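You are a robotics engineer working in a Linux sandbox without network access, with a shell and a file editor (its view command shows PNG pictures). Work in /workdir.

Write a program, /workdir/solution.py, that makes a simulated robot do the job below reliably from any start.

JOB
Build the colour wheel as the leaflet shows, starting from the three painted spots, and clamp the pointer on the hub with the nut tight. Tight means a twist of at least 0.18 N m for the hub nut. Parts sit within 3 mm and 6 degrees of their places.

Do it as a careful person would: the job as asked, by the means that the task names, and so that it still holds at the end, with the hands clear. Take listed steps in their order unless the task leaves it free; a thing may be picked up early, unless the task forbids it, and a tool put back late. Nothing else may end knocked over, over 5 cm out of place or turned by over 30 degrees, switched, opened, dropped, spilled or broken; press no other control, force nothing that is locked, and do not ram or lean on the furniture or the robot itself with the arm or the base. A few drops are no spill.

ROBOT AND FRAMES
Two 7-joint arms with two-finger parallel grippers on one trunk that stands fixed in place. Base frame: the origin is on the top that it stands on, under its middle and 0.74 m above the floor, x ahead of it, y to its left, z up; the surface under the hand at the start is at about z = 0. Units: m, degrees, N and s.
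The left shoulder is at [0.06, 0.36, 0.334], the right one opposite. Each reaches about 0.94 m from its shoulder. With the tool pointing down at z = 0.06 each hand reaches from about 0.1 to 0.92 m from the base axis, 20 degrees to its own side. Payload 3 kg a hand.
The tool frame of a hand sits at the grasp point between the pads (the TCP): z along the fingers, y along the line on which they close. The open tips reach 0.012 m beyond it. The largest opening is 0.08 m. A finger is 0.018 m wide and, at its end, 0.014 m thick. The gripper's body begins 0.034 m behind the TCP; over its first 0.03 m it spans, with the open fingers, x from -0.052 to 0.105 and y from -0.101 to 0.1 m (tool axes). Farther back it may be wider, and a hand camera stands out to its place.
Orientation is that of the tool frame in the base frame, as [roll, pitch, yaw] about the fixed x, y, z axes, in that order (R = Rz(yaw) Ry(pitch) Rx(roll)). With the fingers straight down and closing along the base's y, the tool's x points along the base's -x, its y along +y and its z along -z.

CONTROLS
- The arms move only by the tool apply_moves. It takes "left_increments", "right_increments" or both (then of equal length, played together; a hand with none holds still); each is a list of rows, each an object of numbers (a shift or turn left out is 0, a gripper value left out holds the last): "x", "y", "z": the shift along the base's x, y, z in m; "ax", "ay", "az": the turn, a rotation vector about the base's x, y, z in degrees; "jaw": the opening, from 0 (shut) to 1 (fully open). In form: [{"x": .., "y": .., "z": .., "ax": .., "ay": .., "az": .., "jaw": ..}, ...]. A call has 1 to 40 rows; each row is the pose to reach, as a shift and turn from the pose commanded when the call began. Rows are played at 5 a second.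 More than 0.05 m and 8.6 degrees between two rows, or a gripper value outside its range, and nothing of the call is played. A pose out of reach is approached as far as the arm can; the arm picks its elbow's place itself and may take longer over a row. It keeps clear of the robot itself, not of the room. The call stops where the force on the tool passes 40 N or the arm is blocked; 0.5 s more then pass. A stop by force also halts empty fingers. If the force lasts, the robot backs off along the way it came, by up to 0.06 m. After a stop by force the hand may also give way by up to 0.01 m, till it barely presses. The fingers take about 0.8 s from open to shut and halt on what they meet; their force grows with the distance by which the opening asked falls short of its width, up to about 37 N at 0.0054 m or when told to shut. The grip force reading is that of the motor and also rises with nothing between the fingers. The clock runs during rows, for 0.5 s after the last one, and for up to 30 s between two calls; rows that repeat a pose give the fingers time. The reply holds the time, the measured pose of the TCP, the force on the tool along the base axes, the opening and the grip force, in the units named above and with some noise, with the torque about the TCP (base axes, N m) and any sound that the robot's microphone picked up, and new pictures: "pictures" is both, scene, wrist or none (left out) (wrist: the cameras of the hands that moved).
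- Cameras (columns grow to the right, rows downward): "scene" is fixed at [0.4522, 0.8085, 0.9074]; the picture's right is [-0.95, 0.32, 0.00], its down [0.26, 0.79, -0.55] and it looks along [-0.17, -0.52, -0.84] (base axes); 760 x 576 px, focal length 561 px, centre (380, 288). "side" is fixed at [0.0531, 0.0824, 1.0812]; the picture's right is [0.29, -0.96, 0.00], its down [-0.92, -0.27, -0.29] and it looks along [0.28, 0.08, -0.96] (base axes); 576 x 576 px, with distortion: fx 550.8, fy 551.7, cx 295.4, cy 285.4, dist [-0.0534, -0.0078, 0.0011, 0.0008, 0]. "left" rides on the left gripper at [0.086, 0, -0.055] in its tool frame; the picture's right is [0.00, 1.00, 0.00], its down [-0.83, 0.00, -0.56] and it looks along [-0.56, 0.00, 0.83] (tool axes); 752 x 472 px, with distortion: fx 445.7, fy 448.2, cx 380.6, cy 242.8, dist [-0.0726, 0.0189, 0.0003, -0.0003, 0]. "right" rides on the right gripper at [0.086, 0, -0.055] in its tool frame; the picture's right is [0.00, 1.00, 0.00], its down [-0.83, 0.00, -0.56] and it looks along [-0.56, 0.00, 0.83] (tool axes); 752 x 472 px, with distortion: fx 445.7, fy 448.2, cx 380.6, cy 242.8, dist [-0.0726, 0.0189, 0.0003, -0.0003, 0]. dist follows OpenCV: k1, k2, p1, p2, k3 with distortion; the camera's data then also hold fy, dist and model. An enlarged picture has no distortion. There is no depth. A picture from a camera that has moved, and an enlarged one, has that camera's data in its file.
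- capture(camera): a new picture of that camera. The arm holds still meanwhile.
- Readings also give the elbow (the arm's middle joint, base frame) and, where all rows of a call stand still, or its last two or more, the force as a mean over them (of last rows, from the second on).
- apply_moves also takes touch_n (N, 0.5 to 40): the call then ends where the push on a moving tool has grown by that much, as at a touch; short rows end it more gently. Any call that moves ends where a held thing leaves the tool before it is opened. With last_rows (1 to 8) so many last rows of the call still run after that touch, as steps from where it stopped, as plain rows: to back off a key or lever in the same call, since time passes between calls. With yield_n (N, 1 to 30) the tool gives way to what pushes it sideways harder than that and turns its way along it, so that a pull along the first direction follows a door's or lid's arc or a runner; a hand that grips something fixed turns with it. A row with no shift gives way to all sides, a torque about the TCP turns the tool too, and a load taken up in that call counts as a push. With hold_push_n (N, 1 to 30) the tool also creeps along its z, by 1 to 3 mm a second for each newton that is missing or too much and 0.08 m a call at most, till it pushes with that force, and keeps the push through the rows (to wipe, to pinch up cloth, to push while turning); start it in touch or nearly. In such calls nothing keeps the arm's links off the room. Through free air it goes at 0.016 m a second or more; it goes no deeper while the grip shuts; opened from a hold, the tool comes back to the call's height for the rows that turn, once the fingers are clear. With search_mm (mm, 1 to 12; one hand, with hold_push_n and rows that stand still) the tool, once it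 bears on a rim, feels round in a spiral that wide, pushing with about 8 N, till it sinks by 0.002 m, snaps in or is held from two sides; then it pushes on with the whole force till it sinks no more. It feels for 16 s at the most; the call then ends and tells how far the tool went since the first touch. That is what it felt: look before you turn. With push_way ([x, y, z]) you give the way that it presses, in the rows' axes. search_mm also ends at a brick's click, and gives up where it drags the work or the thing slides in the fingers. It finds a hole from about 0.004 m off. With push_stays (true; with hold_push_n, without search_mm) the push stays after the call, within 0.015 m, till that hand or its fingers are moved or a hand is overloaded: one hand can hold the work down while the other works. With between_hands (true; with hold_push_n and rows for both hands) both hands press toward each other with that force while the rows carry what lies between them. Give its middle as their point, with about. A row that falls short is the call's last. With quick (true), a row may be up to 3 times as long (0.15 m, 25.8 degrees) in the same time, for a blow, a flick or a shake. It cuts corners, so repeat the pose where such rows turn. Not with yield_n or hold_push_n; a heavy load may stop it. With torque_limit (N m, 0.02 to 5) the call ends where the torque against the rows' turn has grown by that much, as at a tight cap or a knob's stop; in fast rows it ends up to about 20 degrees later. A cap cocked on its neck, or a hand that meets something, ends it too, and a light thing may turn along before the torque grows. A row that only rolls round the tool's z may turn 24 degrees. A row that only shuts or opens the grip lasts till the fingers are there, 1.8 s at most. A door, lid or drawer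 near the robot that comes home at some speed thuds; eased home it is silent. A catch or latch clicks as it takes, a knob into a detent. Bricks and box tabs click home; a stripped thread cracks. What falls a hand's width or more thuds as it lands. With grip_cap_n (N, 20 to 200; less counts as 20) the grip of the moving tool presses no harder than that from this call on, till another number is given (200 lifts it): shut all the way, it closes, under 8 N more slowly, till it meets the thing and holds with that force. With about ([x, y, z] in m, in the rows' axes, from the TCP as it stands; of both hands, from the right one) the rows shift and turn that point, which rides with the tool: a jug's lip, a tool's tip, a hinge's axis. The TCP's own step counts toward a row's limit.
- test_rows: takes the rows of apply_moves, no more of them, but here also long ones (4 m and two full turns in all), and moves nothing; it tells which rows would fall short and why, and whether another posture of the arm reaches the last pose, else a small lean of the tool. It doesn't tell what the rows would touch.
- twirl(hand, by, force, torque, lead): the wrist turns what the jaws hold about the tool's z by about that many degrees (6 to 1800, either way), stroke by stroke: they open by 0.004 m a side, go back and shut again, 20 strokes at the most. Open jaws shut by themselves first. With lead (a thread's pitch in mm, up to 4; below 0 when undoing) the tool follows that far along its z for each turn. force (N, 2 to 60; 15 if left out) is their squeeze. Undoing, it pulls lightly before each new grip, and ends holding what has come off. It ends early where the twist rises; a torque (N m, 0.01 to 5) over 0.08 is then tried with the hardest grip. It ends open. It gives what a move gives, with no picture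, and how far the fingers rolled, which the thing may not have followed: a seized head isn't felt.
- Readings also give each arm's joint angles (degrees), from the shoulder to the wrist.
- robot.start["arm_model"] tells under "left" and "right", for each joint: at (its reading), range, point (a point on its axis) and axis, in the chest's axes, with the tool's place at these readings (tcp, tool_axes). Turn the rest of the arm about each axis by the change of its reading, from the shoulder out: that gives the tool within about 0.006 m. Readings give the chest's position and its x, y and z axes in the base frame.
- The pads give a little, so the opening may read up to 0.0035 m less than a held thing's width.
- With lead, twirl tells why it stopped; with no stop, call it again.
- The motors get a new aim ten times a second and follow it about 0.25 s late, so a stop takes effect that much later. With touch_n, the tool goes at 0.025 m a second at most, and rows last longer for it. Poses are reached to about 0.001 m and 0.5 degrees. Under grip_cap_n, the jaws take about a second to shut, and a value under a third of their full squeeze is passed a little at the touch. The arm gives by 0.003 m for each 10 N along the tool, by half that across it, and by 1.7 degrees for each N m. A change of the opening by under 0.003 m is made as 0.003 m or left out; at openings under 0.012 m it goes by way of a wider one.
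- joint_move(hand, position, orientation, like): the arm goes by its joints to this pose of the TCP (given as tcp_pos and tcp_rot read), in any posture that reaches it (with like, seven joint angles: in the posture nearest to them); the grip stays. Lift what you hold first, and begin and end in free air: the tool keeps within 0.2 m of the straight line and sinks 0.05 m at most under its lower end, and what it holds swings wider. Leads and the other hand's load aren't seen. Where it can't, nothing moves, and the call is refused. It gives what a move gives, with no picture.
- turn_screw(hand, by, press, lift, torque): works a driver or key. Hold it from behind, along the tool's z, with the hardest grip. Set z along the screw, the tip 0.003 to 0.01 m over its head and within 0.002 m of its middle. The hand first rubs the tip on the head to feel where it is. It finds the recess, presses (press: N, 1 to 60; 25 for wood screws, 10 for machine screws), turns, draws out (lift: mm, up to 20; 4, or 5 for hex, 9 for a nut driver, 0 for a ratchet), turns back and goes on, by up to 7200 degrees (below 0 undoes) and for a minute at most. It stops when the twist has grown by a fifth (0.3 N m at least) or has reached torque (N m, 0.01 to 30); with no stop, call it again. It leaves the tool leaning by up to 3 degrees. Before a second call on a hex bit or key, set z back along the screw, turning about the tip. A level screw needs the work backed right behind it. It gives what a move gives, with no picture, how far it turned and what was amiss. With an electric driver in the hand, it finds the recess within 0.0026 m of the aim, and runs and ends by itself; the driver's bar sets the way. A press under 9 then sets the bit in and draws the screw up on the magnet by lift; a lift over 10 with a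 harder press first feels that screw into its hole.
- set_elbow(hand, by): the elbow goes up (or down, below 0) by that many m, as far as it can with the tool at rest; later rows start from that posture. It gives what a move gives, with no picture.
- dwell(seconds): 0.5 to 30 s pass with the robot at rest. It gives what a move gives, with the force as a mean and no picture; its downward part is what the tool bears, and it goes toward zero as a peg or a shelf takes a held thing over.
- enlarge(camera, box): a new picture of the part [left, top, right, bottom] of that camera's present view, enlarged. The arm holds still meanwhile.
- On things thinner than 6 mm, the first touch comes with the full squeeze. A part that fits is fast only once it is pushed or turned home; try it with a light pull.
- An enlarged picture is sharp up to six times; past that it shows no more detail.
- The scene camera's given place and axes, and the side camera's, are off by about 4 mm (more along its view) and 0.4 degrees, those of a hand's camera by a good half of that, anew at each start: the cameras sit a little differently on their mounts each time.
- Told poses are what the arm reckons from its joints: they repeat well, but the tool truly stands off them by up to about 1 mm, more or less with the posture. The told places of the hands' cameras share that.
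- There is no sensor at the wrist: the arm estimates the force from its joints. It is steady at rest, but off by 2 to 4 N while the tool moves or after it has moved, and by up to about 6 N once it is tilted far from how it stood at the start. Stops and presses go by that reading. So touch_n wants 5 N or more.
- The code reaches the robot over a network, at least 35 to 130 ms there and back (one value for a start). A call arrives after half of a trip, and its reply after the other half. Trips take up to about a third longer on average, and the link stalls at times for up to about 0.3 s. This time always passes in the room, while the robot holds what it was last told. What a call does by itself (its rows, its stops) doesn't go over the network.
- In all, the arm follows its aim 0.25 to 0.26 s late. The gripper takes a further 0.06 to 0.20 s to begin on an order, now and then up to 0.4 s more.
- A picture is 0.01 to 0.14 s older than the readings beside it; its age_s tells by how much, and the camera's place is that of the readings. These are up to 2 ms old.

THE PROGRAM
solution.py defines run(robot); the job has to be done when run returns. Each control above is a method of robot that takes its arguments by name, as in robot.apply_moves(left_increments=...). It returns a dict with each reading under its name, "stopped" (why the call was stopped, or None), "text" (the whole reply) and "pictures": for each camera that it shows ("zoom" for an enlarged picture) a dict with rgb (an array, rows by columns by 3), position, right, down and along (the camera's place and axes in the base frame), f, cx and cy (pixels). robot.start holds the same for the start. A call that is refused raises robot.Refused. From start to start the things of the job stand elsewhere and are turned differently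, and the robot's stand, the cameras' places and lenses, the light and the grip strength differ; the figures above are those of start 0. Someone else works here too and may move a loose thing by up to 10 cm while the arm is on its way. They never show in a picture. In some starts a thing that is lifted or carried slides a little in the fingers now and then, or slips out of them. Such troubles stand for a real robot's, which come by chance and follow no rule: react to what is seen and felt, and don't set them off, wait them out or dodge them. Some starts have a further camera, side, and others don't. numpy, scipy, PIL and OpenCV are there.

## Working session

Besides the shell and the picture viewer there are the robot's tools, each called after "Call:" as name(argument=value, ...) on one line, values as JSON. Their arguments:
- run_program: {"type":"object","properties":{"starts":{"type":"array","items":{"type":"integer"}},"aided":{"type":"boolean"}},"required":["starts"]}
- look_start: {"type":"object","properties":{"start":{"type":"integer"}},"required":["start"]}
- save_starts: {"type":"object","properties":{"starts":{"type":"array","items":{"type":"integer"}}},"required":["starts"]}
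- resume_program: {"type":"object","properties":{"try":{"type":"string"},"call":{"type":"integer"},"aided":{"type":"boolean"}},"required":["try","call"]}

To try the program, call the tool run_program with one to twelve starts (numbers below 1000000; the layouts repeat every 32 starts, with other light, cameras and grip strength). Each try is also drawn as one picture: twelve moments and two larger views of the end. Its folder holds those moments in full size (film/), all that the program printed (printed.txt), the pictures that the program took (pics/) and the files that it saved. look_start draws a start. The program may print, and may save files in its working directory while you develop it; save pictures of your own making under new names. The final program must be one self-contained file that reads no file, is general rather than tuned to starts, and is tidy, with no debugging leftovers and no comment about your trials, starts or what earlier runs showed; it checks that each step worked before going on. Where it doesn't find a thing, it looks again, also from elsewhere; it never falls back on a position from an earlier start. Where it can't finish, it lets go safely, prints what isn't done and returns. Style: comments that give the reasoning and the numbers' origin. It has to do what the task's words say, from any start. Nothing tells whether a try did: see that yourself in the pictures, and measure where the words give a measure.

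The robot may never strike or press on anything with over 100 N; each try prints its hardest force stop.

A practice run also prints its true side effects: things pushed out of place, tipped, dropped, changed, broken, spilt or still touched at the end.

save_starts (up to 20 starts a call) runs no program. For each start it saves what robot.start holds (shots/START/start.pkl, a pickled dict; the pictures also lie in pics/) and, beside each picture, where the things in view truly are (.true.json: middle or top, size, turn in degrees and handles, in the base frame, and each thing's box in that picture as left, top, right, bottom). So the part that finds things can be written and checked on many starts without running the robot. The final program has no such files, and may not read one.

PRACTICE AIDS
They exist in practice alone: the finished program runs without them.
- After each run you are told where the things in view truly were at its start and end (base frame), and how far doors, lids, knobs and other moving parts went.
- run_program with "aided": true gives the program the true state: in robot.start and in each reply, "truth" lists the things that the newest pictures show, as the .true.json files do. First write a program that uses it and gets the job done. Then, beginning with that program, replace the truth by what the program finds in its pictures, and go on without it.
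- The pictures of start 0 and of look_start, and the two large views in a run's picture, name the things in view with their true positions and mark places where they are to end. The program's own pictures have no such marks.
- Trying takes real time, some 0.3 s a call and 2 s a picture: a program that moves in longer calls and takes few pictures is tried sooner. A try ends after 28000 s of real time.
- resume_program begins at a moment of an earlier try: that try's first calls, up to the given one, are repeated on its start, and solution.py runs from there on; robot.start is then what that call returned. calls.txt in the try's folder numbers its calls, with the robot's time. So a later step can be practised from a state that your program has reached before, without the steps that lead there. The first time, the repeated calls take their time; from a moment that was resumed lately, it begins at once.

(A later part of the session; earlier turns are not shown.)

```bash
cd /workdir && cat src/70_scene.py
```

```text
# ---------------------------------------------------------------------------- what lies where

# The leaflet's steps. The hues run round the disc in the order of PARTS, from yellow by way of
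# red to blue, and each tint lies inside the hue that it is made from.
STEPS = (("yellow", "red", "blue"), ("orange", "violet", "green"),
         ("yellow-orange", "red-orange", "red-violet", "blue-violet", "blue-green", "yellow-green"),
         ("primrose", "peach", "rose", "lilac", "sky", "mint"), ("pointer",), ("nut",))
RIB_HEIGHT = 0.0174  # of the ribs' tops above the table: mat, disc and rib together
RESTS = 0.008        # height of the two rests that the pointer is laid out on
SURE = 0.82          # fit quality; a tile fitted the wrong way round reaches about 0.75
# What a part may lie on, as heights above the mat: the mat, a pocket, the ribs, seated tiles.
LEVELS = (0.0, FLOOR - MAT, -MAT, FLOOR - MAT + HUE.thickness)


def places(sense):
    """Each part's pose in the disc's frame; sense is 1 where red lies anticlockwise of yellow."""
    found = {"pointer": frame((BOSS[1] + POINTER.thickness) * Z),
             "nut": frame((BOSS[1] + POINTER.thickness + NUT.thickness) * Z)}
    for shape, (sides, inner, outer) in RINGS.items():
        for k, name in enumerate(name for name in PARTS if SHAPES[name] is shape):
            found[name] = (spin(sense * k * 360 / sides)
                           @ frame(((inner + outer) / 2, 0, FLOOR + shape.thickness)))
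    return found


def colour_miss(name, colour):
    """How unlike a part's colour a measured chroma is; up to about 3 for the part itself."""
    _, hue, saturation = PARTS[name]
    if saturation == 0:
        return abs(colour) / 0.1
    turned = wrap(np.degrees(np.angle(colour)) - hue)
    # Glare washes a colour out but keeps its hue.
    faded = np.log((abs(colour) + 0.02) / (saturation + 0.02))
    return np.hypot(turned / (2 + 1 / saturation), faded / 0.22)


def camera_over(point, height, yaw, tip):
    """The tool pose from which the camera sees a point; at tip = 34 the tool is upright."""
    return frame(point) @ spin(yaw) @ spin(-tip, X) @ frame(height * Z) @ spin(180, X) @ inv(CAMERA)


class Scene:
    """What is known of the table, and the looking that keeps it up to date."""

    def __init__(self, robot):
        self.robot = robot
        self.arms = [Arm(robot, "left"), Arm(robot, "right")]
        self.busy = None     # the arm that is away from its resting place
        self.disc = None     # the disc's pose
        self.leaflet = None  # the leaflet's pose
        self.places = {}     # name: pose in the disc's frame where the part belongs
        self.loose = {}      # name: pose where it was last seen
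        self.seated = {}     # name: pose in the disc's frame where it was put

    def note(self, *a, **k):
        pass

    # ---- the room

    def parts(self, disc):
        """The poses of all parts that are loose or seated, with the disc at a given pose."""
        return {**self.loose, **{name: disc @ pose for name, pose in self.seated.items()}}

    def room(self, arm, without=(), disc=None):
        """The obstacles for one arm. Till they are measured, leaflet and parts get a wide berth."""
        other = self.arms[arm is self.arms[0]]
        disc = self.disc if disc is None else disc
        # A busy arm is sent to rest before the other one moves.
        room = MAST + FENCE + [arm.column] + other.as_obstacles(other.rest if other is self.busy else other.q)
        if self.leaflet is None:
            sheet = np.r_[lattice([0.45], (-2, 2), [0]), lattice([0.6], (-2, 2), [0.3])]
        else:
            sheet = place(self.leaflet, lattice([0], np.array([-0.5, 0.5]) * LEAFLET[0], (0, LEAFLET[1])))
        back = sheet[:, 0].max() + 0.03  # the wall stands just behind the leaflet
        room += [Solid(np.r_[sheet, sheet * (0, 1, 1) + back * X, sheet * (0, 1, 0) + back * X], 0.005),
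                 Solid(lattice((back, 2), (-2, 2), (-1, 2)))]
        if disc is None:
            return room + [Solid(lattice((-2, 2), (-2, 2), (-1, 0.06)))]
        # Beside the mat the table is lower, as the height of a part that lies there tells.
        floors = [pose[2, 3] - SHAPES[name].thickness for name, pose in self.loose.items() if name in without]
        room.append(Solid(lattice((-2, 2), (-2, 2), (-1, min([disc[2, 3] + MAT, *floors])))))
        for radius, top in ((DISC_RADIUS, 0), BOSS, STUD):
            room.append(Solid(place(disc, np.r_[ring(radius, 24) + top * Z, ring(radius, 24) + MAT * Z])))
        return room + [Solid(place(pose, SHAPES[name].corners))
                       for name, pose in self.parts(disc).items() if name not in without]

    def go(self, arm, plans):
        """Move one arm, after sending the other to rest. Returns the index of the plan taken."""
        if self.busy not in (None, arm):
            self.park(self.busy)
        self.busy = arm
        return arm.travel(self.room(arm), plans)

    def park(self, arm):
        """Rest an arm, raised and turned away from the work."""
        base, room = arm.chain.shoulder * (1, 1, 0), self.room(arm)
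        poses = [frame(base) @ spin(away * np.sign(base[1])) @ frame((0.36, 0, 0.34)) @ DOWN
                 for away in range(70, 0, -15)]
        gaps = hand_clearance(room, poses, hand_points(FULL_JAW))
        if arm.travel(room, [(30 * k, [pose]) for k, pose in enumerate(poses) if gaps[k] > 0.015]) is None:
            raise Setback(f"the {arm.side} arm finds no way to its resting place")
        arm.rest, self.busy = arm.q, None

    def look_at(self, arm, point, height, yaws=range(0, 360, 30), tips=(0, 17, 34)):
        """A picture of a point from the handiest of several sides, or None if none is in reach."""
        tips = tips if arm.load is None else (34,)
        plans = [(tips.index(tip) * 20, [camera_over(point, height, yaw, tip)])
                 for yaw in yaws for tip in tips]
        return None if self.go(arm, plans) is None else arm.look()

    # ---- the disc

    def covers(self, view, without=None):
        """The bodies that may hide the wheel in a view: the hub, its parts, and the hand's load."""
        bodies = [] if view.arm.load is None else [place(view.tool, view.arm.load)]
        if without == "nut":
            return bodies
        bodies += [place(self.disc, np.r_[ring(radius, 8) + top * Z, ring(radius, 8)])
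                   for radius, top in (BOSS, STUD)[without == "pointer":]]
        return bodies + [place(self.disc @ pose, SHAPES[name].corners) for name, pose in self.seated.items()
                         if SHAPES[name] not in RINGS and name != without]

    def match_disc(self, view, disc, reach):
        """Matches of the ribs that are still to be seen, and of the tiles seated between them."""
        covers = self.covers(view)
        tiles = [(SHAPES[name], pose) for name, pose in self.seated.items() if SHAPES[name] in RINGS]
        bodies = [place(disc @ pose, shape.corners) for shape, pose in tiles]
        found = [match_ribs(view, disc, reach, view.unhidden(covers + bodies))]
        unhidden = view.unhidden(covers)
        for shape, pose in tiles:
            edges = match_edges(view, shape, disc @ pose, reach, unhidden, False)
            found.append(replace(edges, points=place(pose, edges.points)))
        return Matches(view, *(np.concatenate([getattr(m, key) for m in found])
                               for key in ("points", "pixels", "normals")),
                       sum(m.sought for m in found), np.concatenate([m.telling for m in found]))

    def fit_disc(self, view, guess, slack=0.001):
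        """The disc's pose as this view shows it, or None where it is not near the guess."""
        step = np.zeros(6)
        for reach in (3 * slack, 2 * slack, 0.0012, 0.0008):
            found = self.match_disc(view, guess @ screw(step), reach)
            if len(found.points) < 25:
                self.note("disc few", view, n=len(found.points))
                return None
            step = solve(lambda s: found.misses(guess @ screw(s)),
                         (slack, slack, slack / 2, 0.1, 0.1, 400 * slack), step)
        pose = guess @ screw(step)
        # Seated tiles lie up to 0.6 mm off the middle of their pockets.
        allowed = 1 + 0.0006 / view.pixel_size(pose[:3, 3]) * (found.points[:, 2] > 0.001)
        quality = found.confirmed(pose, allowed)
        self.note("disc", view, n=found.sought, q=quality, step=step * [1e3, 1e3, 1e3, 1, 1, 1])
        return pose if quality > 0.6 else None

    def follow_disc(self, view, slack=0.001):
        """Take the disc's pose from the newest view, which shares the arm's present error."""
        pose = self.fit_disc(view, levelled(self.disc, RIB_HEIGHT), slack)
        if pose is None:
            raise Setback("the disc is not where it was")
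        self.disc = pose

    def search_disc(self, view):
        """Find the disc anew in a view. The three primaries tell its turn: their spots or tiles."""
        for guess in search(view, RIB_POINTS, RIB_ACROSS, 60, RIB_HEIGHT, 0.1)[:3]:
            options = []
            for sense, k in itertools.product((-1, 1), range(6)):
                disc, layout = guess @ spin(60 * k), self.places or places(sense)
                misses = []
                for name in STEPS[0]:
                    spot = disc @ layout[name] @ frame((0 if name in self.seated else -HUE.thickness) * Z)
                    points = place(spot, ring(0.015 if name in self.seated else 0.005, 12))
                    if view.shows(points, view.unhidden()).all():
                        colour = np.median(view.sample(view.project(points)[:, None]), (0, 1))
                        misses.append(abs(view.tone(colour) - 0.7 * np.exp(1j * np.radians(PARTS[name][1]))))
                if len(misses) >= 2:
                    options.append((np.mean(misses), disc, layout))
            miss, disc, layout = min(options, key=lambda option: option[0], default=(1, None, None))
            before, self.disc = self.disc, disc
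            self.disc = self.fit_disc(view, disc, 0.003) if miss < 0.35 else None
            if self.disc is not None:
                self.places = layout
                return True
            self.disc = before
        return False

    def find_disc(self, arm):
        """Look for the disc where it was, then all over the table in front of the robot."""
        spots = [] if self.disc is None else [(self.disc[:3, 3], 0.33)]
        for point, height in spots + [((0.33, y, 0), 0.45) for y in (0.25, 0, 0.5, -0.25)]:
            view = self.look_at(arm, point, height)
            if view and self.search_disc(view):
                return view
        raise Setback("the disc is not to be seen")

    def calibrate(self, arm):
        """Find how the camera really sits on the hand, and its white, from views of the disc.

        Views from all sides separate the camera's sideways offset from the disc's place, and
        views at two slants do so for the offset along the tool.
        """
        views = [self.look_at(arm, self.disc[:3, 3], height, range(yaw - 30, yaw + 31, 15), tips)
                 for yaw, height, tips in ((90, 0.3, (0, 17)), (0, 0.2, (34, 17)), (270, 0.24, (0, 17, 34)),
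                                           (180, 0.2, (34, 17)), (90, 0.17, (34,)))]
        views = [view for view in views if view]
        poses = [self.fit_disc(view, self.disc, 0.003) for view in views]
        found = [self.match_disc(v, pose, 0.001) for v, pose in zip(views, poses) if pose is not None]
        if len(found) < max(len(views) - 1, 3):
            raise Setback(f"the {arm.side} camera gets too few good views of the disc")
        level = levelled(self.disc, RIB_HEIGHT)
        # Unknowns: the disc, the mount, and for each view the arm's own error of about 0.3 mm.
        x = solve(lambda x: np.concatenate([
            m.misses(frame(x[12 + 3 * k:15 + 3 * k]) @ level @ screw(x[:6]), m.view.told @ screw(x[6:12]))
            for k, m in enumerate(found)]),
            [0.005, 0.005, 0.0004, 0.05, 0.05, 1, 0.003, 0.003, 0.005] + [0.3] * 3 + [0.0003] * 3 * len(found),
            noise=0.3)
        self.disc, arm.mount = level @ screw(x[:6]), x[6:12]
        self.note("mount", None, n=len(found), mount=arm.mount * [1e3, 1e3, 1e3, 1, 1, 1], disc=unscrew(self.disc) * [1e3, 1e3, 1e3, 1, 1, 1])
        grey = np.concatenate([m.view.sample(m.pixels[:, None])[:, 0] for m in found])
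        arm.white = np.median(grey[grey.max(1) < 245], 0)

    def proud(self, view, name, close=False):
        """How far a part's highest corner stands above its place; infinite if it is not there.

        The height shows only from close by.
        """
        shape, goal = SHAPES[name], self.disc @ self.seated[name]
        play, twist = (0.001, 2) if shape in RINGS else (0.0004, 15 if shape is NUT else 4)
        rise, tip = (0.002, 3 if shape in RINGS else 1) if close else (0.0002, 0.1)
        fit = fit_part(view, shape, goal, (play, play, rise, tip, tip, twist), 0.003,
                       view.unhidden(self.covers(view, name)), False)
        off = inv(goal) @ fit.pose
        lift = (place(off, shape.top) - shape.top)[:, 2].max()
        self.note("check", view, name=name, q=fit.quality, pose=fit.pose, lift=lift * 1e3, d=unscrew(off) * [1e3, 1e3, 1e3, 1, 1, 1], close=close)
        there = (fit.quality > 0.6 and np.linalg.norm(off[:2, 3]) < 0.0025
                 and (shape is NUT or abs(heading(off)) < 5))
        return lift if there else np.inf

    def sits(self, arm, name):
        """Whether the part that the hand has just left lies flat in its place.

        One picture gives the height to about 1 mm, so in doubt one from another side is added.
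        """
        view = arm.look()
        self.follow_disc(view, 0.002)
        if SHAPES[name] in RINGS and view.blank(SHAPES[name], self.disc @ self.seated[name]):
            return False
        heights = [self.proud(view, name, True)]
        if heights[0] > 0.002:
            yaws = heading(view.pose) + np.array([180, 140, -140, 100, -100, 60, -60])
            if view := self.look_at(arm, (self.disc @ self.seated[name])[:3, 3], 0.15, yaws, (34,)):
                self.follow_disc(view, 0.002)
                heights.append(self.proud(view, name, True))
        heights = [height for height in heights if height < np.inf]
        return bool(heights) and np.mean(heights) < 0.0027  # caught on a rib, a corner is 4.2 mm too high

    # ---- the loose parts

    def resting(self, shape):
        """The height of a part's top as it lies on the mat."""
        return self.disc[2, 3] + MAT + shape.thickness

    def on_disc(self, pose):
        return np.linalg.norm((pose - self.disc)[:2, 3]) < DISC_RADIUS

    def fit_lying(self, view, shape, guess, unhidden, may_roll=True):
        """Fit a loose part. It cannot reach into what bears it, and a pocket hides its lower edges."""
        roll = 0.05 if not may_roll else 1 if shape is POINTER else 4  # the narrow pointer hardly shows it
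        sunk = self.on_disc(guess) and guess[2, 3] < self.disc[2, 3] + shape.thickness - 0.002
        fit = fit_part(view, shape, guess, (0.003, 0.003, 0.002, roll, 4, 5), 0.004, unhidden, not sunk)
        floor = self.disc[2, 3] + FLOOR if self.on_disc(fit.pose) else 0
        return replace(fit, pose=raised(fit.pose, max(floor - place(fit.pose, shape.corners)[:, 2].min(), 0)))

    def fit_close(self, view, shape, known):
        """Fit a loose part in a close view. One that fell may lie propped up on something."""
        unhidden = view.unhidden()

        def best(heights, tilts):
            guesses = [known] + [levelled(known, height) @ spin(tilt, axis)
                                 for height in heights for tilt in tilts for axis in ring(1, 8)]
            return best_fit(self.fit_lying(view, shape, guess, unhidden) for guess in guesses)

        fit = best([known[2, 3] + 0.005], [20])
        if fit.quality < 0.9:  # from afar, the height of a tilted part is mostly misjudged
            fit = best(self.resting(shape) + np.array([0.003, 0.011, 0.019]), [20, 40])
        if shape is POINTER:
            # Its shadow may pass for its side and suggest a roll. A real roll shows a whole further edge.
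            flat = best_fit(self.fit_lying(view, shape, levelled(fit.pose) @ frame(shift), unhidden, False)
                            for shift in lattice([0], (0, -0.002, 0.002), (0, -0.004, 0.004)))
            if flat.quality > SURE and 1.3 * flat.support > fit.support:
                return flat
        return fit

    def notice(self, views, levels=(None,), names=PARTS):
        """Look for the parts in some views and record where they lie. Returns the names found.

        Where no levels are given, the parts are taken to lie on the mat, the pointer on its rests.
        """
        seen = []
        shapes = [shape for shape in GRIPS if any(SHAPES[name] is shape for name in set(names) - set(self.seated))]
        for view, shape, level in itertools.product(views, shapes, levels):
            unhidden = view.unhidden()
            level = RESTS * (shape is POINTER) if level is None else level
            kin = [name for name in PARTS if SHAPES[name] is shape]
            for guess in search(view, shape.edge, shape.outward, shape.period,
                                self.resting(shape) + level, 0.35)[:40]:
                colour = view.colour(shape, guess, unhidden)
                tone = view.tone(colour)
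                if (min(colour_miss(name, tone) for name in kin) > 4
                        or shape is POINTER and colour.max() > 0.7 * view.arm.white.max()
                        or shape is NUT and self.on_mark(guess)):
                    continue
                fit = self.fit_lying(view, shape, guess, unhidden)
                share = view.shows(place(fit.pose, shape.edge), unhidden).mean()
                if fit.quality > SURE and share > 0.7:
                    seen.append((fit.quality + 0.2 * share, shape, fit.pose, tone))
        distinct = []
        for item in sorted(seen, key=lambda item: -item[0]):
            if all(np.linalg.norm((item[2] - other[2])[:2, 3]) > 0.02 for other in distinct):
                distinct.append(item)
        known = self.parts(self.disc)

        def unlikeness(name, shape, pose, tone):
            """Nearness to its last place settles close colours, and nobody moves a part over 0.1 m."""
            moved = distance(known[name], pose) if name in known else 0.05
            return colour_miss(name, tone) - 2 * (moved < 0.02) + 9 * (moved > 0.13 or SHAPES[name] is not shape)

        # Each name goes to one thing only.
        cost = np.array([[unlikeness(name, *item[1:]) for name in PARTS]
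                         for item in distinct]).reshape(-1, len(PARTS))
        found = []
        for i, j in zip(*linear_sum_assignment(np.minimum(cost, 5))):
            name = list(PARTS)[j]
            if cost[i, j] < 4 and name not in self.seated:
                self.loose[name] = distinct[i][2]
                found.append(name)
                self.note("part", None, name=name, pose=distinct[i][2], cost=cost[i, j], q=distinct[i][0], tone=(np.degrees(np.angle(distinct[i][3])), abs(distinct[i][3])))
        return found

    def on_mark(self, pose):
        """The boss and the painted spots are as round and as wide as the nut."""
        marks = [self.disc] + [self.disc @ self.places[name] for name in STEPS[0]]
        return any(np.linalg.norm((pose - mark)[:2, 3]) < 0.01 for mark in marks)

    def patches(self, view, name):
        """Patches of a part's colour that no other part accounts for, as (miss, pose with x along it)."""
        others = [place(pose, SHAPES[other].corners) for other, pose in self.parts(self.disc).items()]
        rgb = cv2.blur(view.rgb, (5, 5))
        miss = colour_miss(name, view.tone(rgb))
        alike = (miss < 2) * view.unhidden(others)
        if name == "pointer":  # it is at most 0.4 times as bright as the disc
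            alike = ndimage.binary_opening(alike * (rgb.max(2) < 0.5 * view.arm.white.max()))
        else:  # pieces that a glint divides are joined
            alike = ndimage.binary_closing(ndimage.binary_opening(alike), np.ones((15, 15)))
        shortest, longest = (0.11, 0.19) if name == "pointer" else (0.018, 0.085)
        labels, count = ndimage.label(alike)
        for label in range(1, count + 1):
            height = self.resting(SHAPES[name]) + 0.015  # about that of a part on edge
            points = view.ground(np.argwhere(labels == label)[:, ::-1], height)
            spreads, axes = np.linalg.eigh(np.cov(points[:, :2].T))
            pose = frame(points.mean(0)) @ spin(np.degrees(np.arctan2(axes[1, 1], axes[0, 1])))
            width, length = np.sqrt(12 * spreads)  # of a rectangle with these spreads
            if shortest < length < longest and 0.006 < width < 0.06 and not self.on_mark(pose):
                yield np.median(miss[labels == label]), pose

    def survey(self):
        """Find the disc, calibrate both cameras on it, and find the leaflet and the parts."""
        views = [self.find_disc(self.arms[0])]
        for arm, side in zip(self.arms, (1, -1)):
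            self.calibrate(arm)
            if self.leaflet is None:
                views.append(self.look_at(arm, self.disc[:3, 3] + 0.2 * X, 0.42, (90, 75, 105), (34, 17)))
                self.leaflet = find_leaflet([view for view in views if view], self.disc)
                self.note("leaflet", None, pose=self.leaflet)
            views += [self.look_at(arm, self.disc[:3, 3] + (x, side * 0.3, 0), 0.36, (90, 270))
                      for x in (0.06, -0.08)]
        self.notice([view for view in views if view])
```

```bash
cd /workdir && sed -n 1,370p src/80_job.py
```

```text
# ---------------------------------------------------------------------------- the job

JAW_PLAY = 0.007  # the jaws open this much wider than a part to come down over it
RELEASE = 0.003   # and this much to let go, the smallest step that they make
PITCH = 0.0014    # of the stud's thread
STROKE = 120      # well under half a turn, so that the shortest way back is the way it came
PRESS = 0.004     # the arm gives this much under some 12 N, which keep the wheel from turning along
TWIST = 0.5       # N m: the reading scatters by up to 0.3, so this much proves the 0.18 asked
APART = frame(-0.2 * Z)  # from so far off, one hand moves up to the other in a straight line
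PATIENCE = 16     # actions in a row that may pass without a part getting to its place


def approach(tool):
    """The poses of a straight descent from carrying height."""
    return [raised(tool, max(CARRY - tool[2, 3], 0.04)), tool]


def descent_cost(arm, room, tool, opening, margin=0.0003):
    """The cost of a descent to a tool pose, or None where hand or arm has no room for it."""
    poses = approach(tool)
    line = [raised(tool, h) for h in np.linspace(0, distance(*poses), 6)]
    if hand_clearance(room, line, hand_points(opening)).min() < margin:
        return None
    return min((cost for cost, _ in arm.postures(room, poses)), default=None)


class Job(Scene):
    def __init__(self, robot):
        super().__init__(robot)
        self.home = None       # the disc's heading at the start
        self.handled = None    # name of the part that was gone for last
        self.grip = None       # how the busy arm holds it
        self.upturned = False  # whether it is upside down, as it may be after a fall
        self.used = Counter()  # how often a grip was tried, so that others get their turn
        self.missed = Counter()  # how often the whole table was searched for a part in vain
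        self.tight = False     # whether the nut has been found tight
        self.most = 0          # the most parts that were in place so far
        self.idle = 0          # actions since then
        self.trouble = "no way forward is found"

    # ---- planning

    def gape(self, grip, pose):
        """The opening for coming down over a part. On the disc the stud leaves a finger little room."""
        return grip.width + (0.004 if self.on_disc(pose) else JAW_PLAY)

    def picks(self, name, pose, firm=True, without=()):
        """Ways to take a part that lies at a pose, as (cost, arm, grip), the handy grips first."""
        rooms = {arm: self.room(arm, (name, *without)) for arm in self.arms}
        ways = [(grip.cost + 100 * self.used[name, arm, grip] + 15 * (arm is not self.busy), arm, grip)
                for grip in GRIPS[SHAPES[name]] if grip.firm or not firm for arm in self.arms]
        for cost, arm, grip in sorted(ways, key=lambda way: way[0]):
            extra = descent_cost(arm, rooms[arm], pose @ grip.tool, self.gape(grip, pose))
            if extra is not None:
                yield cost + extra, arm, grip

    def seats(self, name, arm, grip, disc, room):
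        """Ways to put a held part in its place, as (cost, its pose in the disc's frame)."""
        goals = [self.places[name] @ spin(yaw) for yaw in range(0, 360, SHAPES[name].period)]
        costs = [descent_cost(arm, room, disc @ goal @ grip.tool, grip.width) for goal in goals]
        return [(cost, goal) for cost, goal in zip(costs, goals) if cost is not None]

    def seatable(self, name, disc):
        """Whether some arm gets at a part's place with some grip."""
        rooms = {arm: self.room(arm, (name,), disc) for arm in self.arms}
        return any(self.seats(name, arm, grip, disc, rooms[arm])
                   for grip in GRIPS[SHAPES[name]] if grip.firm for arm in self.arms)

    def plan(self, name, pose):
        """The best of the first few picks that also get the part into its place, or None."""
        rooms, plans = {arm: self.room(arm, (name,)) for arm in self.arms}, []
        for cost, arm, grip in self.picks(name, pose):
            seats = self.seats(name, arm, grip, self.disc, rooms[arm])
            plans += [(cost + min(seat[0] for seat in seats), arm, grip)] if seats else []
            if len(plans) == 4:
                break
        return min(plans, key=lambda plan: plan[0], default=None)

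    def free_spots(self, name):
        """Poses for putting a part down on the table with room round it, the nearest first."""
        taken = [place(pose, SHAPES[other].edge) for other, pose in self.loose.items()]
        taken += [place(self.disc, ring(DISC_RADIUS, 48)), self.disc[None, :3, 3]]
        spots = lattice(self.disc[0, 3] + np.arange(-0.12, 0.1, 0.02), np.arange(-0.4, 0.61, 0.02),
                        [self.resting(SHAPES[name])])
        gaps = np.linalg.norm(spots[:, None, :2] - np.concatenate(taken)[:, :2], axis=2).min(1)
        outside = np.linalg.norm(spots - self.disc[:3, 3], axis=1) > DISC_RADIUS
        spots = spots[outside & (gaps > np.linalg.norm(SHAPES[name].top, axis=1).max() + 0.02)]
        # Both arms work best about half a metre from their columns.
        awkward = sum(np.abs(np.linalg.norm((spots - arm.chain.shoulder)[:, :2], axis=1) - 0.5) ** 2
                      for arm in self.arms)
        return [frame(spot) @ spin(yaw) for spot in spots[np.argsort(awkward)][::2] for yaw in range(0, 360, 45)]

    def drags(self, name):
        """Shifts that bring a part to where a grip fits, each with the parts in its way.

        Free and short ways come first, and among those the ones that lead to the best grip.
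        """
        shape = SHAPES[name]
        pose = levelled(self.loose[name], self.resting(shape))
        room, corners, found = self.room(self.arms[0], self.loose), place(pose, shape.corners), []
        for shift in np.concatenate([ring(length, 16) for length in (0.035, 0.055, 0.075, 0.095)]):
            gaps = gaps_to(room, place(pose, shape.edge) + np.linspace(0, shift, 6)[:, None]).min(0)
            if gaps[-1] < 0.004 or gaps.min() < min(gaps[0] - 0.001, 0.004):
                continue
            way = next(self.picks(name, frame(shift) @ pose, False, self.loose), None)
            if way and way[2].cost < 100:
                lane = Solid(np.r_[corners + shift / 5, corners + shift], 0.003)
                others = [other for other, at in self.loose.items()
                          if other != name and lane.gap(place(at, SHAPES[other].edge)).min() < 0]
                found.append((1000 * len(others) + 2500 * np.linalg.norm(shift) + way[2].cost, shift, others))
        return [drag[1:] for drag in sorted(found, key=lambda drag: drag[0])]

    def presses(self, name, shift):
        """Ways to draw a part along under one tip of the open hand, as (arm, tool poses).

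        A tip gets 2 cm nearer to an obstacle than the TCP does. It bears near the part's middle:
        further ahead, the pull would tip the part over its leading edge.
        """
        tips = []
        # A roll of 5 degrees lifts the other tip 8 mm, clear of the neighbours.
        for lean, side, roll in itertools.product((0, 10, -10, 20, -20), (1, -1), (2, 5)):
            tilted = DOWN @ spin(lean, Y) @ spin(roll * side, X)
            bearing = (-PAD * np.sign(lean), side * (FULL_JAW / 2 + 0.01), TIP)
            tips.append(tilted @ frame(-np.array(bearing)))
        for ahead, arm in itertools.product((0, 0.004, 0.008), self.arms):
            room, spot = self.room(arm, (name,)), self.loose[name][:3, 3] + ahead * unit(shift)
            tools = np.array([frame(spot) @ spin(yaw) @ tip for yaw in range(0, 360, 6) for tip in tips])
            gaps = np.min([hand_clearance(room, frame(k * shift - 0.003 * Z) @ tools, hand_points(FULL_JAW))
                           for k in (0, 0.5, 1)], 0)
            for i in np.argsort(-gaps)[:min(np.sum(gaps > 0.001), 30)]:
                poses = [raised(tools[i], 0.04), tools[i], frame(shift) @ tools[i]]
                if arm.postures(room, poses):
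                    yield arm, poses
                    break

    # ---- handling

    def glance(self, name, arm):
        """Look at a part from close by; tells whether it lies about where it was thought to."""
        shape, expected = SHAPES[name], self.loose[name]
        view = arm.look()
        self.notice([view], [expected[2, 3] - self.resting(shape)])
        fits = [self.fit_close(view, model, self.loose[name])
                for model in ([NUT, UPTURNED_NUT] if shape is NUT else [shape])]
        fit = max(fits, key=lambda fit: fit.quality)
        self.upturned = view.blank(shape, fit.pose) if shape in RINGS else fit is not fits[0]
        self.note("fits", None, q=np.array([f.quality for f in fits]), upturned=self.upturned)
        if fit.quality < SURE:
            raise Setback(f"the {name} is not where it was")
        pose = fit.pose
        pose = pose @ spin(shape.period * round(wrap(heading(expected) - heading(pose)) / shape.period))
        if slant(pose) < 3:  # within the error of the fit
            pose = levelled(pose)
        self.loose[name] = pose
        self.note("pick", view, name=name, q=fit.quality, pose=pose)
        return distance(pose, expected) < 0.012 and abs(wrap(heading(pose) - heading(expected))) < 15

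    def disturbed(self, arm):
        """Whether a look shows that someone has moved a part, maybe to where the hand is going."""
        known = dict(self.loose)
        self.notice([arm.look()])
        if arm.load is not None:
            self.loose.pop(self.handled, None)
        return any(distance(known[name], self.loose[name]) > 0.01 for name in known)

    def hunt(self, name, last=None):
        """Look for a part from above: round where it was last, then over the whole table."""
        spots = [self.disc[:3, 3] + (x, y, 0) for y in (0.3, 0, -0.3, 0.5, -0.5) for x in (-0.1, 0.08)]
        if last is not None:
            last = np.r_[last[:2], self.disc[2, 3]]
            spots = [last] + sorted(spots, key=lambda spot: np.linalg.norm(spot - last))
        self.loose.pop(name, None)
        views = []
        for spot in spots:
            nearer = sorted(self.arms, key=lambda arm: abs(np.linalg.norm(spot - arm.chain.shoulder) - 0.6))
            if view := self.look_at(nearer[0], spot, 0.3) or self.look_at(nearer[1], spot, 0.3):
                views.append(view)
                if name in self.notice([view]) or name in self.notice([view], LEVELS, [name]):
                    return
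        self.missed[name] += 1
        if self.missed[name] > 3:
            raise Stuck(f"the {name} is not to be found")
        # Its outline shows nowhere, so it may have come down on edge. A patch seen from afar counts less.
        patches = [(miss + 10 * np.linalg.norm((pose - view.pose)[:2, 3]), pose)
                   for view in views for miss, pose in self.patches(view, name)]
        any(self.topple(pose) for _, pose in sorted(patches, key=lambda patch: patch[0]))
        self.handled = name
        raise Setback(f"the {name} is not to be found")

    def topple(self, patch):
        """Sweep the shut fingers across a patch, just over flat parts. False if no hand gets there."""
        floor = self.disc[2, 3] + (FLOOR if self.on_disc(patch) else MAT)
        middle = levelled(patch, floor + NUT.thickness + 0.003 + TIP)
        sweeps = [[middle @ frame(side * y * Y) @ spin(yaw) @ DOWN for y in np.linspace(-0.035, 0.02, 8)]
                  for side in (1, -1) for yaw in range(0, 360, 30)]
        for arm in sorted(self.arms, key=lambda arm: arm is not self.busy):
            room = self.room(arm)
            # It should fall away from the leaflet and the robot, where it is easier to take.
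            plans = [(1000 * abs(line[-1][0, 3] - self.disc[0, 3]), approach(line[0]) + line[-1:])
                     for line in sweeps if hand_clearance(room, line, hand_points(0)).min() > 0.002]
            if (taken := self.go(arm, plans) if plans else None) is not None:
                _, start, end = plans[taken][1]
                self.note("topple", None, patch=patch, start=start, end=end)
                arm.set_jaw(0)
                arm.lower(start)
                arm.play(arm.rows(end, 0.004), touch_n=TOUCH)
                arm.rise()
                return True
        return False

    def drag(self, name, shift):
        """Draw a part out of a tight corner under a finger tip. False if no hand gets there."""
        self.handled = name
        for arm, poses in self.presses(name, shift):
            if self.go(arm, [(0, poses)]) is not None:
                break
        else:
            return False
        _, start, end = poses
        self.note("drag", None, name=name, arm=arm.side, shift=shift * 1e3, tool=start)
        arm.set_jaw(FULL_JAW)
        if self.disturbed(arm):
            return True
        arm.slide(raised(start, 0.012))
        left = arm.lower(start, 0.008)
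        self.note("pressed", None, left=left * 1e3, force=arm.force)
        if not arm.stopped or abs(left) > 0.005:
            raise Setback(f"the finger did not come down on the {name}")
        # Pressing by a set depth, the tip cannot dig in if it slides off.
        arm.play([{"z": -PRESS / 2}])
        arm.play(arm.rows(frame(shift) @ arm.pose, 0.004), touch_n=1.5 * TOUCH)
        self.note("dragged", None, off=(arm.pose - end)[:3, 3] * 1e3, force=arm.force, q=arm.q)
        self.loose[name] = frame((arm.pose - start)[:3, 3] * (1, 1, 0)) @ self.loose[name]
        arm.rise()
        self.hunt(name, self.loose[name][:3, 3])
        return True

    def pick(self, name, arm, grip):
        """Look at a part from close by and take it, unless the look calls for a new plan."""
        self.handled = name
        self.used[name, arm, grip] += 1
        self.note("plan", None, name=name, arm=arm.side, cost=grip.cost, firm=grip.firm)
        if self.go(arm, [(0, approach(self.loose[name] @ grip.tool))]) is None:
            return
        gape = self.gape(grip, self.loose[name])
        arm.set_jaw(gape)
        unmoved, tool = self.glance(name, arm), self.loose[name] @ grip.tool
        if not unmoved or descent_cost(arm, self.room(arm, (name,)), tool, gape) is None:
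            self.used[name, arm, grip] -= 1
            return
        arm.slide(raised(tool, 0.015))
        arm.lower(tool)
        self.note("down", None, off=unscrew(inv(tool) @ arm.pose) * [1e3, 1e3, 1e3, 1, 1, 1], q=arm.q)
        if distance(arm.pose, tool) > 0.0025:
            raise Setback(f"the fingers did not get down over the {name}")
        arm.set_jaw(0)
        self.note("shut", None, d=(arm.opening - grip.width) * 1e3, force=arm.force)
        if not -0.007 < arm.opening - grip.width < 0.003:
            arm.set_jaw(gape)
            raise Setback(f"the fingers did not close on the {name}")
        arm.load, self.grip = place(inv(grip.carried), SHAPES[name].body), replace(grip, tool=grip.carried)
        del self.loose[name]
        arm.rise()

    def measure_grip(self, arm, view):
        """Correct the grip by how the held part sits in a view. False if it sits badly."""
        shape, guess = SHAPES[self.handled], inv(self.grip.tool)
        # The pads fix the part across the fingers; along them it may have slid or tipped.
        across = np.abs(guess[1, :3]) > 0.7
        unhidden = view.unhidden()

        def fit_from(slide, free):
            spread = np.r_[np.where(across, 0.0005, 0.0004 * free), np.where(across, 0.6 * free, 0.3)]
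            return fit_part(view, shape, view.tool @ slide @ guess, spread, 0.003, unhidden)

        slides = [frame((x, 0, z)) @ spin(tip, Y) for tip in (0, 8, -8)
                  for x in (0, 0.004, -0.004, 0.008, -0.008) for z in (0, 0.003)]
        fit = best_fit(fit_from(*start) for start in [(frame(), 1)] + [(slide, 5) for slide in slides])
        self.note("held", view, name=self.handled, q=fit.quality, pose=fit.pose, d=unscrew(inv(view.tool @ guess) @ fit.pose) * [1e3, 1e3, 1e3, 1, 1, 1])
        # Less than SURE will do, since the wheel behind the part may have its colour. The pointer
        # is seen end on: where it seems tipped, it may as well be rolled.
        if fit.quality < 0.7 or shape is POINTER and slant(inv(view.tool @ guess) @ fit.pose) > 4:
            return False
        self.grip = replace(self.grip, tool=inv(fit.pose) @ view.tool)
        arm.load = place(inv(self.grip.tool), shape.body)
        return True

    def open_jaw(self, arm, opening):
        arm.load = None
        for _ in range(3):  # a stop by force halts the fingers too
            arm.set_jaw(opening)
            if not arm.stopped:
                break

    def let_go(self, arm, play):
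        self.open_jaw(arm, self.grip.width + play)
        arm.rise()

    def aim(self, arm, goal, height):
        """Hold the part so high over its place, by what the camera shows of both.

        Returns the tool pose that seats it, or None where it has slid too far in the fingers.
        """
        view = arm.look()
        if not self.measure_grip(arm, view):
            return None
        self.follow_disc(view)
        tool = self.disc @ goal @ self.grip.tool
        if descent_cost(arm, self.room(arm), tool, self.grip.width, -0.001) is None:
            return None
        arm.slide(raised(tool, height))
        self.note("align", None, off=unscrew(inv(raised(tool, height)) @ arm.pose) * [1e3, 1e3, 1e3, 1, 1, 1])
        return tool

    def insert(self, arm, goal):
        """Lower the held part into its place. Returns False where this grip will not do for it."""
        shape = SHAPES[self.handled]
        # How far above its place the part meets the ribs or the stud's tip.
        entry = -FLOOR if shape in RINGS else STUD[1] - goal[2, 3] + shape.thickness
        # The nut only slides on as far as the thread, about half of the way.
        enough = entry - 0.003 if shape is NUT else 0.002
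        for tries in range(3):
            if tries:
                arm.play([{"z": 0.012}])
            elif self.aim(arm, goal, entry + 0.01) is None:
                return False
            if (tool := self.aim(arm, goal, entry + 0.003)) is None:
                return False
            left = arm.lower(tool, 0.001)
            self.note("in", None, left=left * 1e3, off=unscrew(inv(tool) @ arm.pose) * [1e3, 1e3, 1e3, 1, 1, 1], force=arm.force, q=arm.q)
            if left < enough:
                return True
        # Feeling for the way in comes last, because it may drag the disc along.
        arm.play([{"z": 0.0}] * 3, hold_push_n=8, search_mm=3, push_way=[0, 0, -1])
        self.note("searched", None, off=unscrew(inv(tool) @ arm.pose) * [1e3, 1e3, 1e3, 1, 1, 1], force=arm.force)
        if arm.pose[2, 3] - tool[2, 3] > enough:
            raise Setback(f"the {self.handled} did not go in")
        return True

    def seat(self, arm, seats):
        """Bring the held part to its place, put it in, and check it from close by."""
        name = self.handled
        taken = self.go(arm, [(cost, approach(self.disc @ goal @ self.grip.tool)) for cost, goal in seats])
        if taken is None or not self.insert(arm, seats[taken][1]):
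            self.grip = replace(self.grip, firm=False)
            return arm.rise()
        self.let_go(arm, RELEASE)
        self.confirm(arm, name, seats[taken][1])

    def confirm(self, arm, name, goal):
        """Count a part as seated if a close look bears that out. The nut gets its look before it is turned."""
        self.seated[name] = goal
        if name != "nut" and not self.sits(arm, name):
            self.reject([name])

    def stroke(self, arm, tool, steps):
        """Grip the nut, press on it and turn it clockwise, step by step. True if it stands fast.

        Then the fingers slide round it, and its corners force them apart. That takes the squeeze
        times the flat's 7 mm plus the pads' friction times the nut's 27 mm: with a weak grip of
        22 N and a friction as low as 0.2, still 0.27 N m.
        """
        width, fast = GRIPS[NUT][0].width, False
        arm.play(arm.rows(tool))
        arm.slide(tool)  # once more, for what the arm gave under the last stroke's load
        arm.play([{"jaw": 0.0}, {"z": -PRESS}])
        if abs(arm.opening - width) > 0.004:
            arm.set_jaw(width + JAW_PLAY)
            raise Setback("the fingers did not close on the nut")
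        narrowest = arm.opening; seen = [arm.opening * 1e3]
```

```bash
cd /workdir && sed -n 371,720p src/80_job.py
```

```text
        for step in steps:
            arm.play([{"az": -angle, "z": -angle / 360 * PITCH}
                      for angle in np.linspace(0, step, step // 8 + 2)[1:].tolist()], torque_limit=TWIST)
            narrowest = min(narrowest, arm.opening); seen.append(arm.opening * 1e3)
            fast = arm.opening > narrowest + 0.0009 or "torque" in (arm.stopped or "")
            if fast or arm.stopped:
                break
        self.note("stroke", None, jaw=" ".join(f"{s:.1f}" for s in seen), fast=fast, by=wrap(heading(arm.pose) - heading(tool)), off=(arm.pose - tool)[:3, 3] * 1e3, force=arm.force, q=arm.q)
        stopped = arm.stopped
        arm.play([{"z": PRESS - 0.001}, {"z": PRESS - 0.001, "jaw": (width + JAW_PLAY) / FULL_JAW}])
        if stopped and not fast:
            raise Setback(stopped)
        return fast

    def tighten(self):
        """Run the nut down its thread in long strokes, and go on in small steps till it stands fast."""
        grip, self.handled = GRIPS[NUT][0], "nut"
        tools = [self.disc @ self.places["nut"] @ spin(yaw) @ grip.tool for yaw in range(0, 360, 30)]
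        # The wrist needs room for a stroke, and for lining up with the nut's flats.
        rolls = range(-15, STROKE + 16, 30)
        plans = [(0, approach(tool) + [tool @ spin(roll) for roll in rolls]) for tool in tools]
        arms = sorted(self.arms, key=lambda arm: abs(np.linalg.norm(self.disc[:3, 3] - arm.chain.shoulder) - 0.6))
        arm = next((arm for arm in arms if self.go(arm, plans) is not None), None)
        if arm is None:
            raise Stuck("no hand can turn the nut")
        arm.set_jaw(grip.width + JAW_PLAY)
        view = arm.look()
        self.follow_disc(view, 0.002)
        goal = self.disc @ self.places["nut"]
        fit = max((fit_part(view, NUT, raised(goal, height) @ spin(yaw), (0.0005, 0.0005, 0.002, 0.5, 0.5, 5),
                            0.003, view.unhidden()) for height in (0, 0.0035, 0.007) for yaw in (0, 10, 20)),
                  key=lambda fit: fit.quality * fit.support)
        pose = fit.pose
        self.note("nut", view, pose=pose, q=fit.quality, goal=goal)
        if fit.quality < 0.7:
            self.loose["nut"] = self.disc @ self.seated.pop("nut")
            raise Setback("the nut is not on the stud")
        tool = goal @ spin(heading(pose) - heading(goal)) @ grip.tool
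        tool = tool @ spin(NUT.period * round(wrap(heading(tool) - heading(arm.pose)) / NUT.period))
        left, lead = pose[2, 3] - goal[2, 3], PITCH * STROKE / 360
        while left > lead + 0.0005:  # the picture gives the height to 0.5 mm
            self.stroke(arm, raised(tool, left), [STROKE])
            left -= lead
        # Up to four more turns, in quarters. The nut must stand fast in two of them.
        quarters = (self.stroke(arm, raised(tool, max(left - k * PITCH / 4, 0)), [9] * 10) for k in range(16))
        fast = any(quarters) and any(quarters)
        arm.rise()
        self.tight = fast and self.sits(arm, "nut")
        if not self.tight:
            raise Setback("the nut does not come tight on the pointer")

    def set_down(self, arm):
        """Put the held part on the table, if possible so that it can go from there to its place."""
        name, room = self.handled, self.room(arm)
        wanted = self.seatable(name, self.disc)
        poses = (pose for pose in self.free_spots(name)
                 if descent_cost(arm, room, pose @ self.grip.tool, self.grip.width + JAW_PLAY) is not None)
        poses = list(itertools.islice(poses, 40))
        handy = (pose for pose in poses
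                 if (self.plan(name, pose) if wanted else next(self.picks(name, pose), None)))
        for pose in itertools.chain(itertools.islice(handy, 3), poses[:3]):
            tool = pose @ self.grip.tool
            if self.go(arm, [(0, approach(tool))]) is not None:
                break
        else:
            raise Setback(f"there is no place to put the {name} down")
        if self.disturbed(arm):
            return
        arm.slide(raised(tool, 0.02))
        left = arm.lower(tool, 0.006)  # beside the mat the table is 4 mm lower
        self.note("put", None, name=name, pose=pose, left=left * 1e3)
        self.loose[name] = raised(pose, left + 0.002)
        self.let_go(arm, JAW_PLAY)

    def meetings(self, giver, taker, part):
        """Ways for the hands to face each other, as (cost, giver's poses, taker's poses, taker's grip)."""
        shape, side = SHAPES[self.handled], np.sign(giver.chain.shoulder[1])
        # On a tile the hands meet tip to tip. On the thinner nut they reach past each other, crosswise.
        grips = [grip for grip in GRIPS[shape]
                 if grip.cost < 1 and (shape is not NUT or abs((part @ grip.tool)[1, 1]) < 0.1)]
        rooms = self.room(giver), self.room(taker)
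        for x, yaw, roll, grip in itertools.product((0.43, 0.36), (0, 25, -25), range(15, 360, 30), grips):
            # Midway between the arms, and high enough for a hand on its side to clear the wheel.
            give = frame((x, 0, 0.19)) @ spin(yaw) @ spin(90 * side, X) @ spin(roll)
            take = give @ part @ grip.tool
            lines = [give, give @ APART], [take @ APART, take @ frame(-0.06 * Z)]
            cost = sum(min((cost for cost, _ in arm.postures(room, line)), default=np.inf)
                       if hand_clearance(room, line, hand_points(FULL_JAW)).min() > 0.02 else np.inf
                       for arm, room, line in zip((giver, taker), rooms, lines))
            if cost < np.inf:
                yield cost, *lines, grip

    def turn_over(self, giver):
        """Pass the held part to the other hand, which takes it from the opposite side."""
        taker, shape = self.arms[giver is self.arms[0]], SHAPES[self.handled]
        thickness = (UPTURNED_NUT if shape is NUT else shape).thickness
        part = inv(self.grip.tool) @ frame(-thickness * Z) @ spin(180, X)  # its true top, in the tool frame
        ways = list(self.meetings(giver, taker, part))
        taken = self.go(giver, [way[:2] for way in ways])
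        self.note("meet", None, ways=len(ways), cost=taken is not None and ways[taken][0], q=giver.q, pose=giver.pose)
        if taken is None:
            raise Setback(f"the hands cannot meet to turn the {self.handled} over")
        _, _, line, grip = ways[taken]
        holder, self.busy = giver, taker
        try:
            if self.go(taker, [(0, line)]) is None:
                raise Setback(f"the other hand cannot come up to the {self.handled}")
            taker.set_jaw(grip.width + 2 * JAW_PLAY)
            taker.slide(line[1])
            view = taker.look()
            fit = fit_part(view, shape, giver.pose @ part, (0.002, 0.002, 0.002, 1, 1, 0.5), 0.005, view.unhidden())
            self.note("offered", view, q=fit.quality, pose=fit.pose, d=unscrew(inv(giver.pose @ part) @ fit.pose) * [1e3, 1e3, 1e3, 1, 1, 1], jq=taker.q)
            tool = (fit.pose if fit.quality > SURE else giver.pose @ part) @ grip.tool
            taker.slide(tool @ frame(-0.015 * Z))
            taker.play(taker.rows(tool, 0.003), touch_n=TOUCH)
            self.note("met", None, off=unscrew(inv(tool) @ taker.pose) * [1e3, 1e3, 1e3, 1, 1, 1], force=taker.force)
            taker.set_jaw(0)
            self.note("took", None, d=(taker.opening - grip.width) * 1e3, force=taker.force)
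            if distance(taker.pose, tool) > 0.004 or abs(taker.opening - grip.width) > 0.004:
                raise Setback(f"the other hand did not get hold of the {self.handled}")
            taker.load = place(inv(grip.tool), shape.body)
            holder, self.busy, self.grip, self.upturned = taker, giver, grip, False
        finally:  # either way, the hand without the part goes to rest
            self.open_jaw(self.busy, grip.width + 2 * JAW_PLAY)
            if distance(giver.pose, taker.pose) < 0.15:
                self.busy.slide(self.busy.pose @ APART)
            self.park(self.busy)
            self.busy = holder

    def turn_disc(self, angle):
        """Turn the disc on its mat, by the six-sided rib round the hub."""
        width = 2 * RINGS[TINT][1] + RIB
        ways = []
        for arm, k in itertools.product(self.arms, range(6)):
            grip = spin(30 + 60 * k) @ frame((FLOOR + TIP) * Z) @ DOWN
            hover = raised(self.disc @ grip, 0.001 - FLOOR)
            if descent_cost(arm, self.room(arm), hover, width + JAW_PLAY) is not None:
                poses = approach(hover) + [hover @ spin(-a) for a in np.linspace(0, angle, 10)]
                ways += [(cost + 15 * (arm is not self.busy), arm, grip, poses)
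                         for cost, _ in arm.postures(self.room(arm), poses)[:1]]
        for _, arm, grip, poses in sorted(ways, key=lambda way: way[0]):
            if self.go(arm, [(0, poses)]) is not None:
                break
        else:
            raise Stuck("no hand gets at the disc to turn it")
        self.handled = None
        arm.set_jaw(width + JAW_PLAY)
        self.follow_disc(arm.look())
        arm.slide(raised(self.disc @ grip, 0.012))
        left = arm.lower(self.disc @ grip, 0.002)
        self.note("rib", None, left=left * 1e3, angle=angle)
        if left > 0.002:
            raise Setback("the fingers did not get down beside the rib")
        arm.slide(raised(arm.pose, 0.0012))
        arm.set_jaw(0)
        self.note("rib shut", None, d=(arm.opening - width) * 1e3)
        before = arm.pose
        if abs(arm.opening - width) < 0.005:
            arm.play(arm.rows(frame(before[:3, 3]) @ spin(angle) @ frame(rot=before[:3, :3])))
        self.disc = self.disc @ spin(wrap(heading(arm.pose) - heading(before)))
        self.note("turned", None, d=(arm.opening - width) * 1e3, by=wrap(heading(arm.pose) - heading(before)))
        arm.set_jaw(width + JAW_PLAY)
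        arm.rise()
        self.follow_disc(arm.look(), 0.002)

    def best_turn(self, names, headings):
        """The turn to one of these headings that brings most of these parts' places into reach.

        A place counts fully only if it stays in reach 10 degrees to either side.
        """
        headings = np.r_[headings[0] - 10, headings, headings[-1] + 10]
        angles = wrap(headings + self.home - heading(self.disc))
        reach = np.array([[self.seatable(name, self.disc @ spin(a)) for name in names] for a in angles])
        score = reach[1:-1].sum(1) + (reach[:-2] & reach[1:-1] & reach[2:]).sum(1) - np.abs(headings[1:-1]) / 200
        self.note("turns", None, score=score, angles=angles)
        return angles[1 + score.argmax()]

    # ---- the course of the work

    def advance(self, names):
        """Do the next thing that brings one of these parts nearer to its place."""
        arm = self.busy
        if arm and arm.load is not None:
            if self.upturned and self.grip.firm:
                return self.turn_over(arm)
            fit = self.handled in names and self.grip.firm
            seats = fit and self.seats(self.handled, arm, self.grip, self.disc, self.room(arm))
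            return self.seat(arm, seats) if seats else self.set_down(arm)
        for name in PARTS.keys() - self.loose.keys() - self.seated.keys():
            return self.hunt(name)
        if strays := [name for name, pose in self.loose.items() if self.on_disc(pose) and name not in names]:
            return self.make_way(strays)
        # The tints will cover the rib that the disc is turned by, so it goes back before them.
        late = SHAPES[names[0]] is not HUE
        headings = np.arange(-20, 21, 10) if late else np.arange(-120, 121, 10)
        if late and abs(wrap(heading(self.disc) - self.home)) > 25:
            return self.turn_disc(self.best_turn(names, headings))
        ready = [name for name in names if self.seatable(name, self.disc)]
        if not ready:
            return self.turn_disc(self.best_turn(names, headings))
        for name in ready:
            if plan := self.plan(name, self.loose[name]):
                return self.pick(name, *plan[1:])
        self.make_way(ready)

    def lift(self, name):
        """Take a part with any grip that fits, to put it down elsewhere. False if none does."""
        way = next(self.picks(name, self.loose[name], False), None)
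        if way:
            self.pick(name, *way[1:])
        return way is not None

    def make_way(self, names):
        """None of these parts can go straight to its place: shift one, or a neighbour of it."""
        if any(self.lift(name) for name in names):
            return
        for name, other in itertools.product(names, self.loose):
            if (distance(self.loose[name], self.loose[other]) < 0.12
                    and next(self.picks(name, self.loose[name], False, [other]), None) and self.lift(other)):
                return
        for name in names:
            for shift, others in self.drags(name):
                if self.lift(others[0]) if others else self.drag(name, shift):
                    return
        self.handled = names[0]
        raise Setback(f"no hand gets at the {names[0]}")

    def inspect(self, names):
        """Check seated parts from above; a doubtful one gets a look from two more sides."""
        arm, doubtful = self.busy or self.arms[0], list(names)
        for yaws in ((90, 60, 120), (0, 180, 330, 210), (270, 240, 300)):
            point = np.mean([(self.disc @ self.seated[name])[:3, 3] for name in doubtful], 0)
            if view := self.look_at(arm, point, 0.3 if len(doubtful) > 1 else 0.2, yaws):
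                self.follow_disc(view, 0.002)
                doubtful = [name for name in doubtful if self.proud(view, name) == np.inf]
            if not doubtful:
                return
        self.reject(doubtful)

    def reject(self, names):
        """Count parts as loose again that were found out of their places."""
        clamped = "nut" in self.seated
        # Unless it is clamped, the pointer comes off again, to let the hand get at the tiles.
        for name in names + ["pointer"] * (not clamped):
            if name in self.seated:
                self.loose[name] = self.disc @ self.seated.pop(name)
        if clamped and not self.seated.keys() >= {"pointer", "nut"}:
            raise Stuck("the pointer is clamped out of its place")
        self.handled = names[0]
        raise Setback(f"the {self.handled} is not in its place")

    def take_stock(self):
        """After a setback: get clear, then find the disc and the part in question again."""
        arm, name = self.busy or self.arms[0], self.handled
        last = self.loose.get(name, arm.pose)[:3, 3]
        if arm.pose[2, 3] < CARRY + 0.03:
            arm.rise()
        self.find_disc(arm)
        if arm.load is not None or name is None or name in self.seated:
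            return
        # A part that slipped out right above its place has most likely dropped into it.
        spot = (self.disc @ self.places[name])[:3, 3]
        above = name not in self.loose and np.linalg.norm((last - spot)[:2]) < 0.02
        if above and self.go(arm, [(0, [camera_over(spot, 0.15, yaw, 34)]) for yaw in range(0, 360, 30)]) is not None:
            self.confirm(arm, name, self.places[name])
        else:
            self.hunt(name, last)

    def attempt(self, action, *arguments):
        """Do an action; after a setback take stock and do it anew, as long as the work gets on."""
        for tries in itertools.count():
            self.idle = self.idle + 1 if len(self.seated) <= self.most else 0
            self.most = max(self.most, len(self.seated))
            try:
                if self.idle > PATIENCE:
                    raise Stuck(self.trouble)
                if tries:
                    self.take_stock()
                return action(*arguments)
            except Setback as setback:
                self.trouble = str(setback)
                self.note("SETBACK", None, why=str(setback))

    def build(self):
        for arm in self.arms:
            # The hands may start close to the leaflet, which leans away: back and up is free.
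            x, y, z = arm.pose[:3, 3]
            arm.play(arm.rows(frame((min(x, 0.44), y, max(z, 0.36)), arm.pose[:3, :3])))
            arm.rest = arm.q
        self.busy = self.arms[1]  # so that it is sent to rest before the other one moves
        self.attempt(self.survey)
        self.home = heading(self.disc)
        self.go_on()

    def go_on(self):
        for count in range(1, len(STEPS) + 1):
            while self.attempt(self.work_on, STEPS[:count]):
                pass

    def work_on(self, steps):
        """One action on the first unfinished step; once none is left, a check of all. False if done."""
        self.note("state", None)
        for step in steps:
            if names := [name for name in step if name not in self.seated]:
                self.advance(names)
                return True
        if "nut" in self.seated and not self.tight:
            self.tighten()
            return True
        self.inspect(self.seated)
        return False

    def wind_up(self):
        """Lay down what is still held, at worst straight below the hand, and get the hand clear."""
        if (arm := self.busy) is None:
            return
        with suppress(Setback):
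            if arm.load is not None:
                self.set_down(arm)
        with suppress(Setback):
            if arm.load is not None:
                arm.lower(raised(arm.pose, -arm.pose[2, 3]))
                self.let_go(arm, JAW_PLAY)
        with suppress(Setback):
            if arm.pose[2, 3] < CARRY + 0.03:
                arm.rise()
            self.park(arm)


def run(robot):
    job = Job(robot)
    try:
        job.build()
        print("The wheel is built and the nut is tight.")
    except Exception as trouble:  # whatever it is, the hands must not be left in the work
        undone = [name for name in PARTS if name not in job.seated or name == "nut" and not job.tight]
        print(f"Stopped: {trouble}. Not done:", ", ".join(undone))
    job.wind_up()
```

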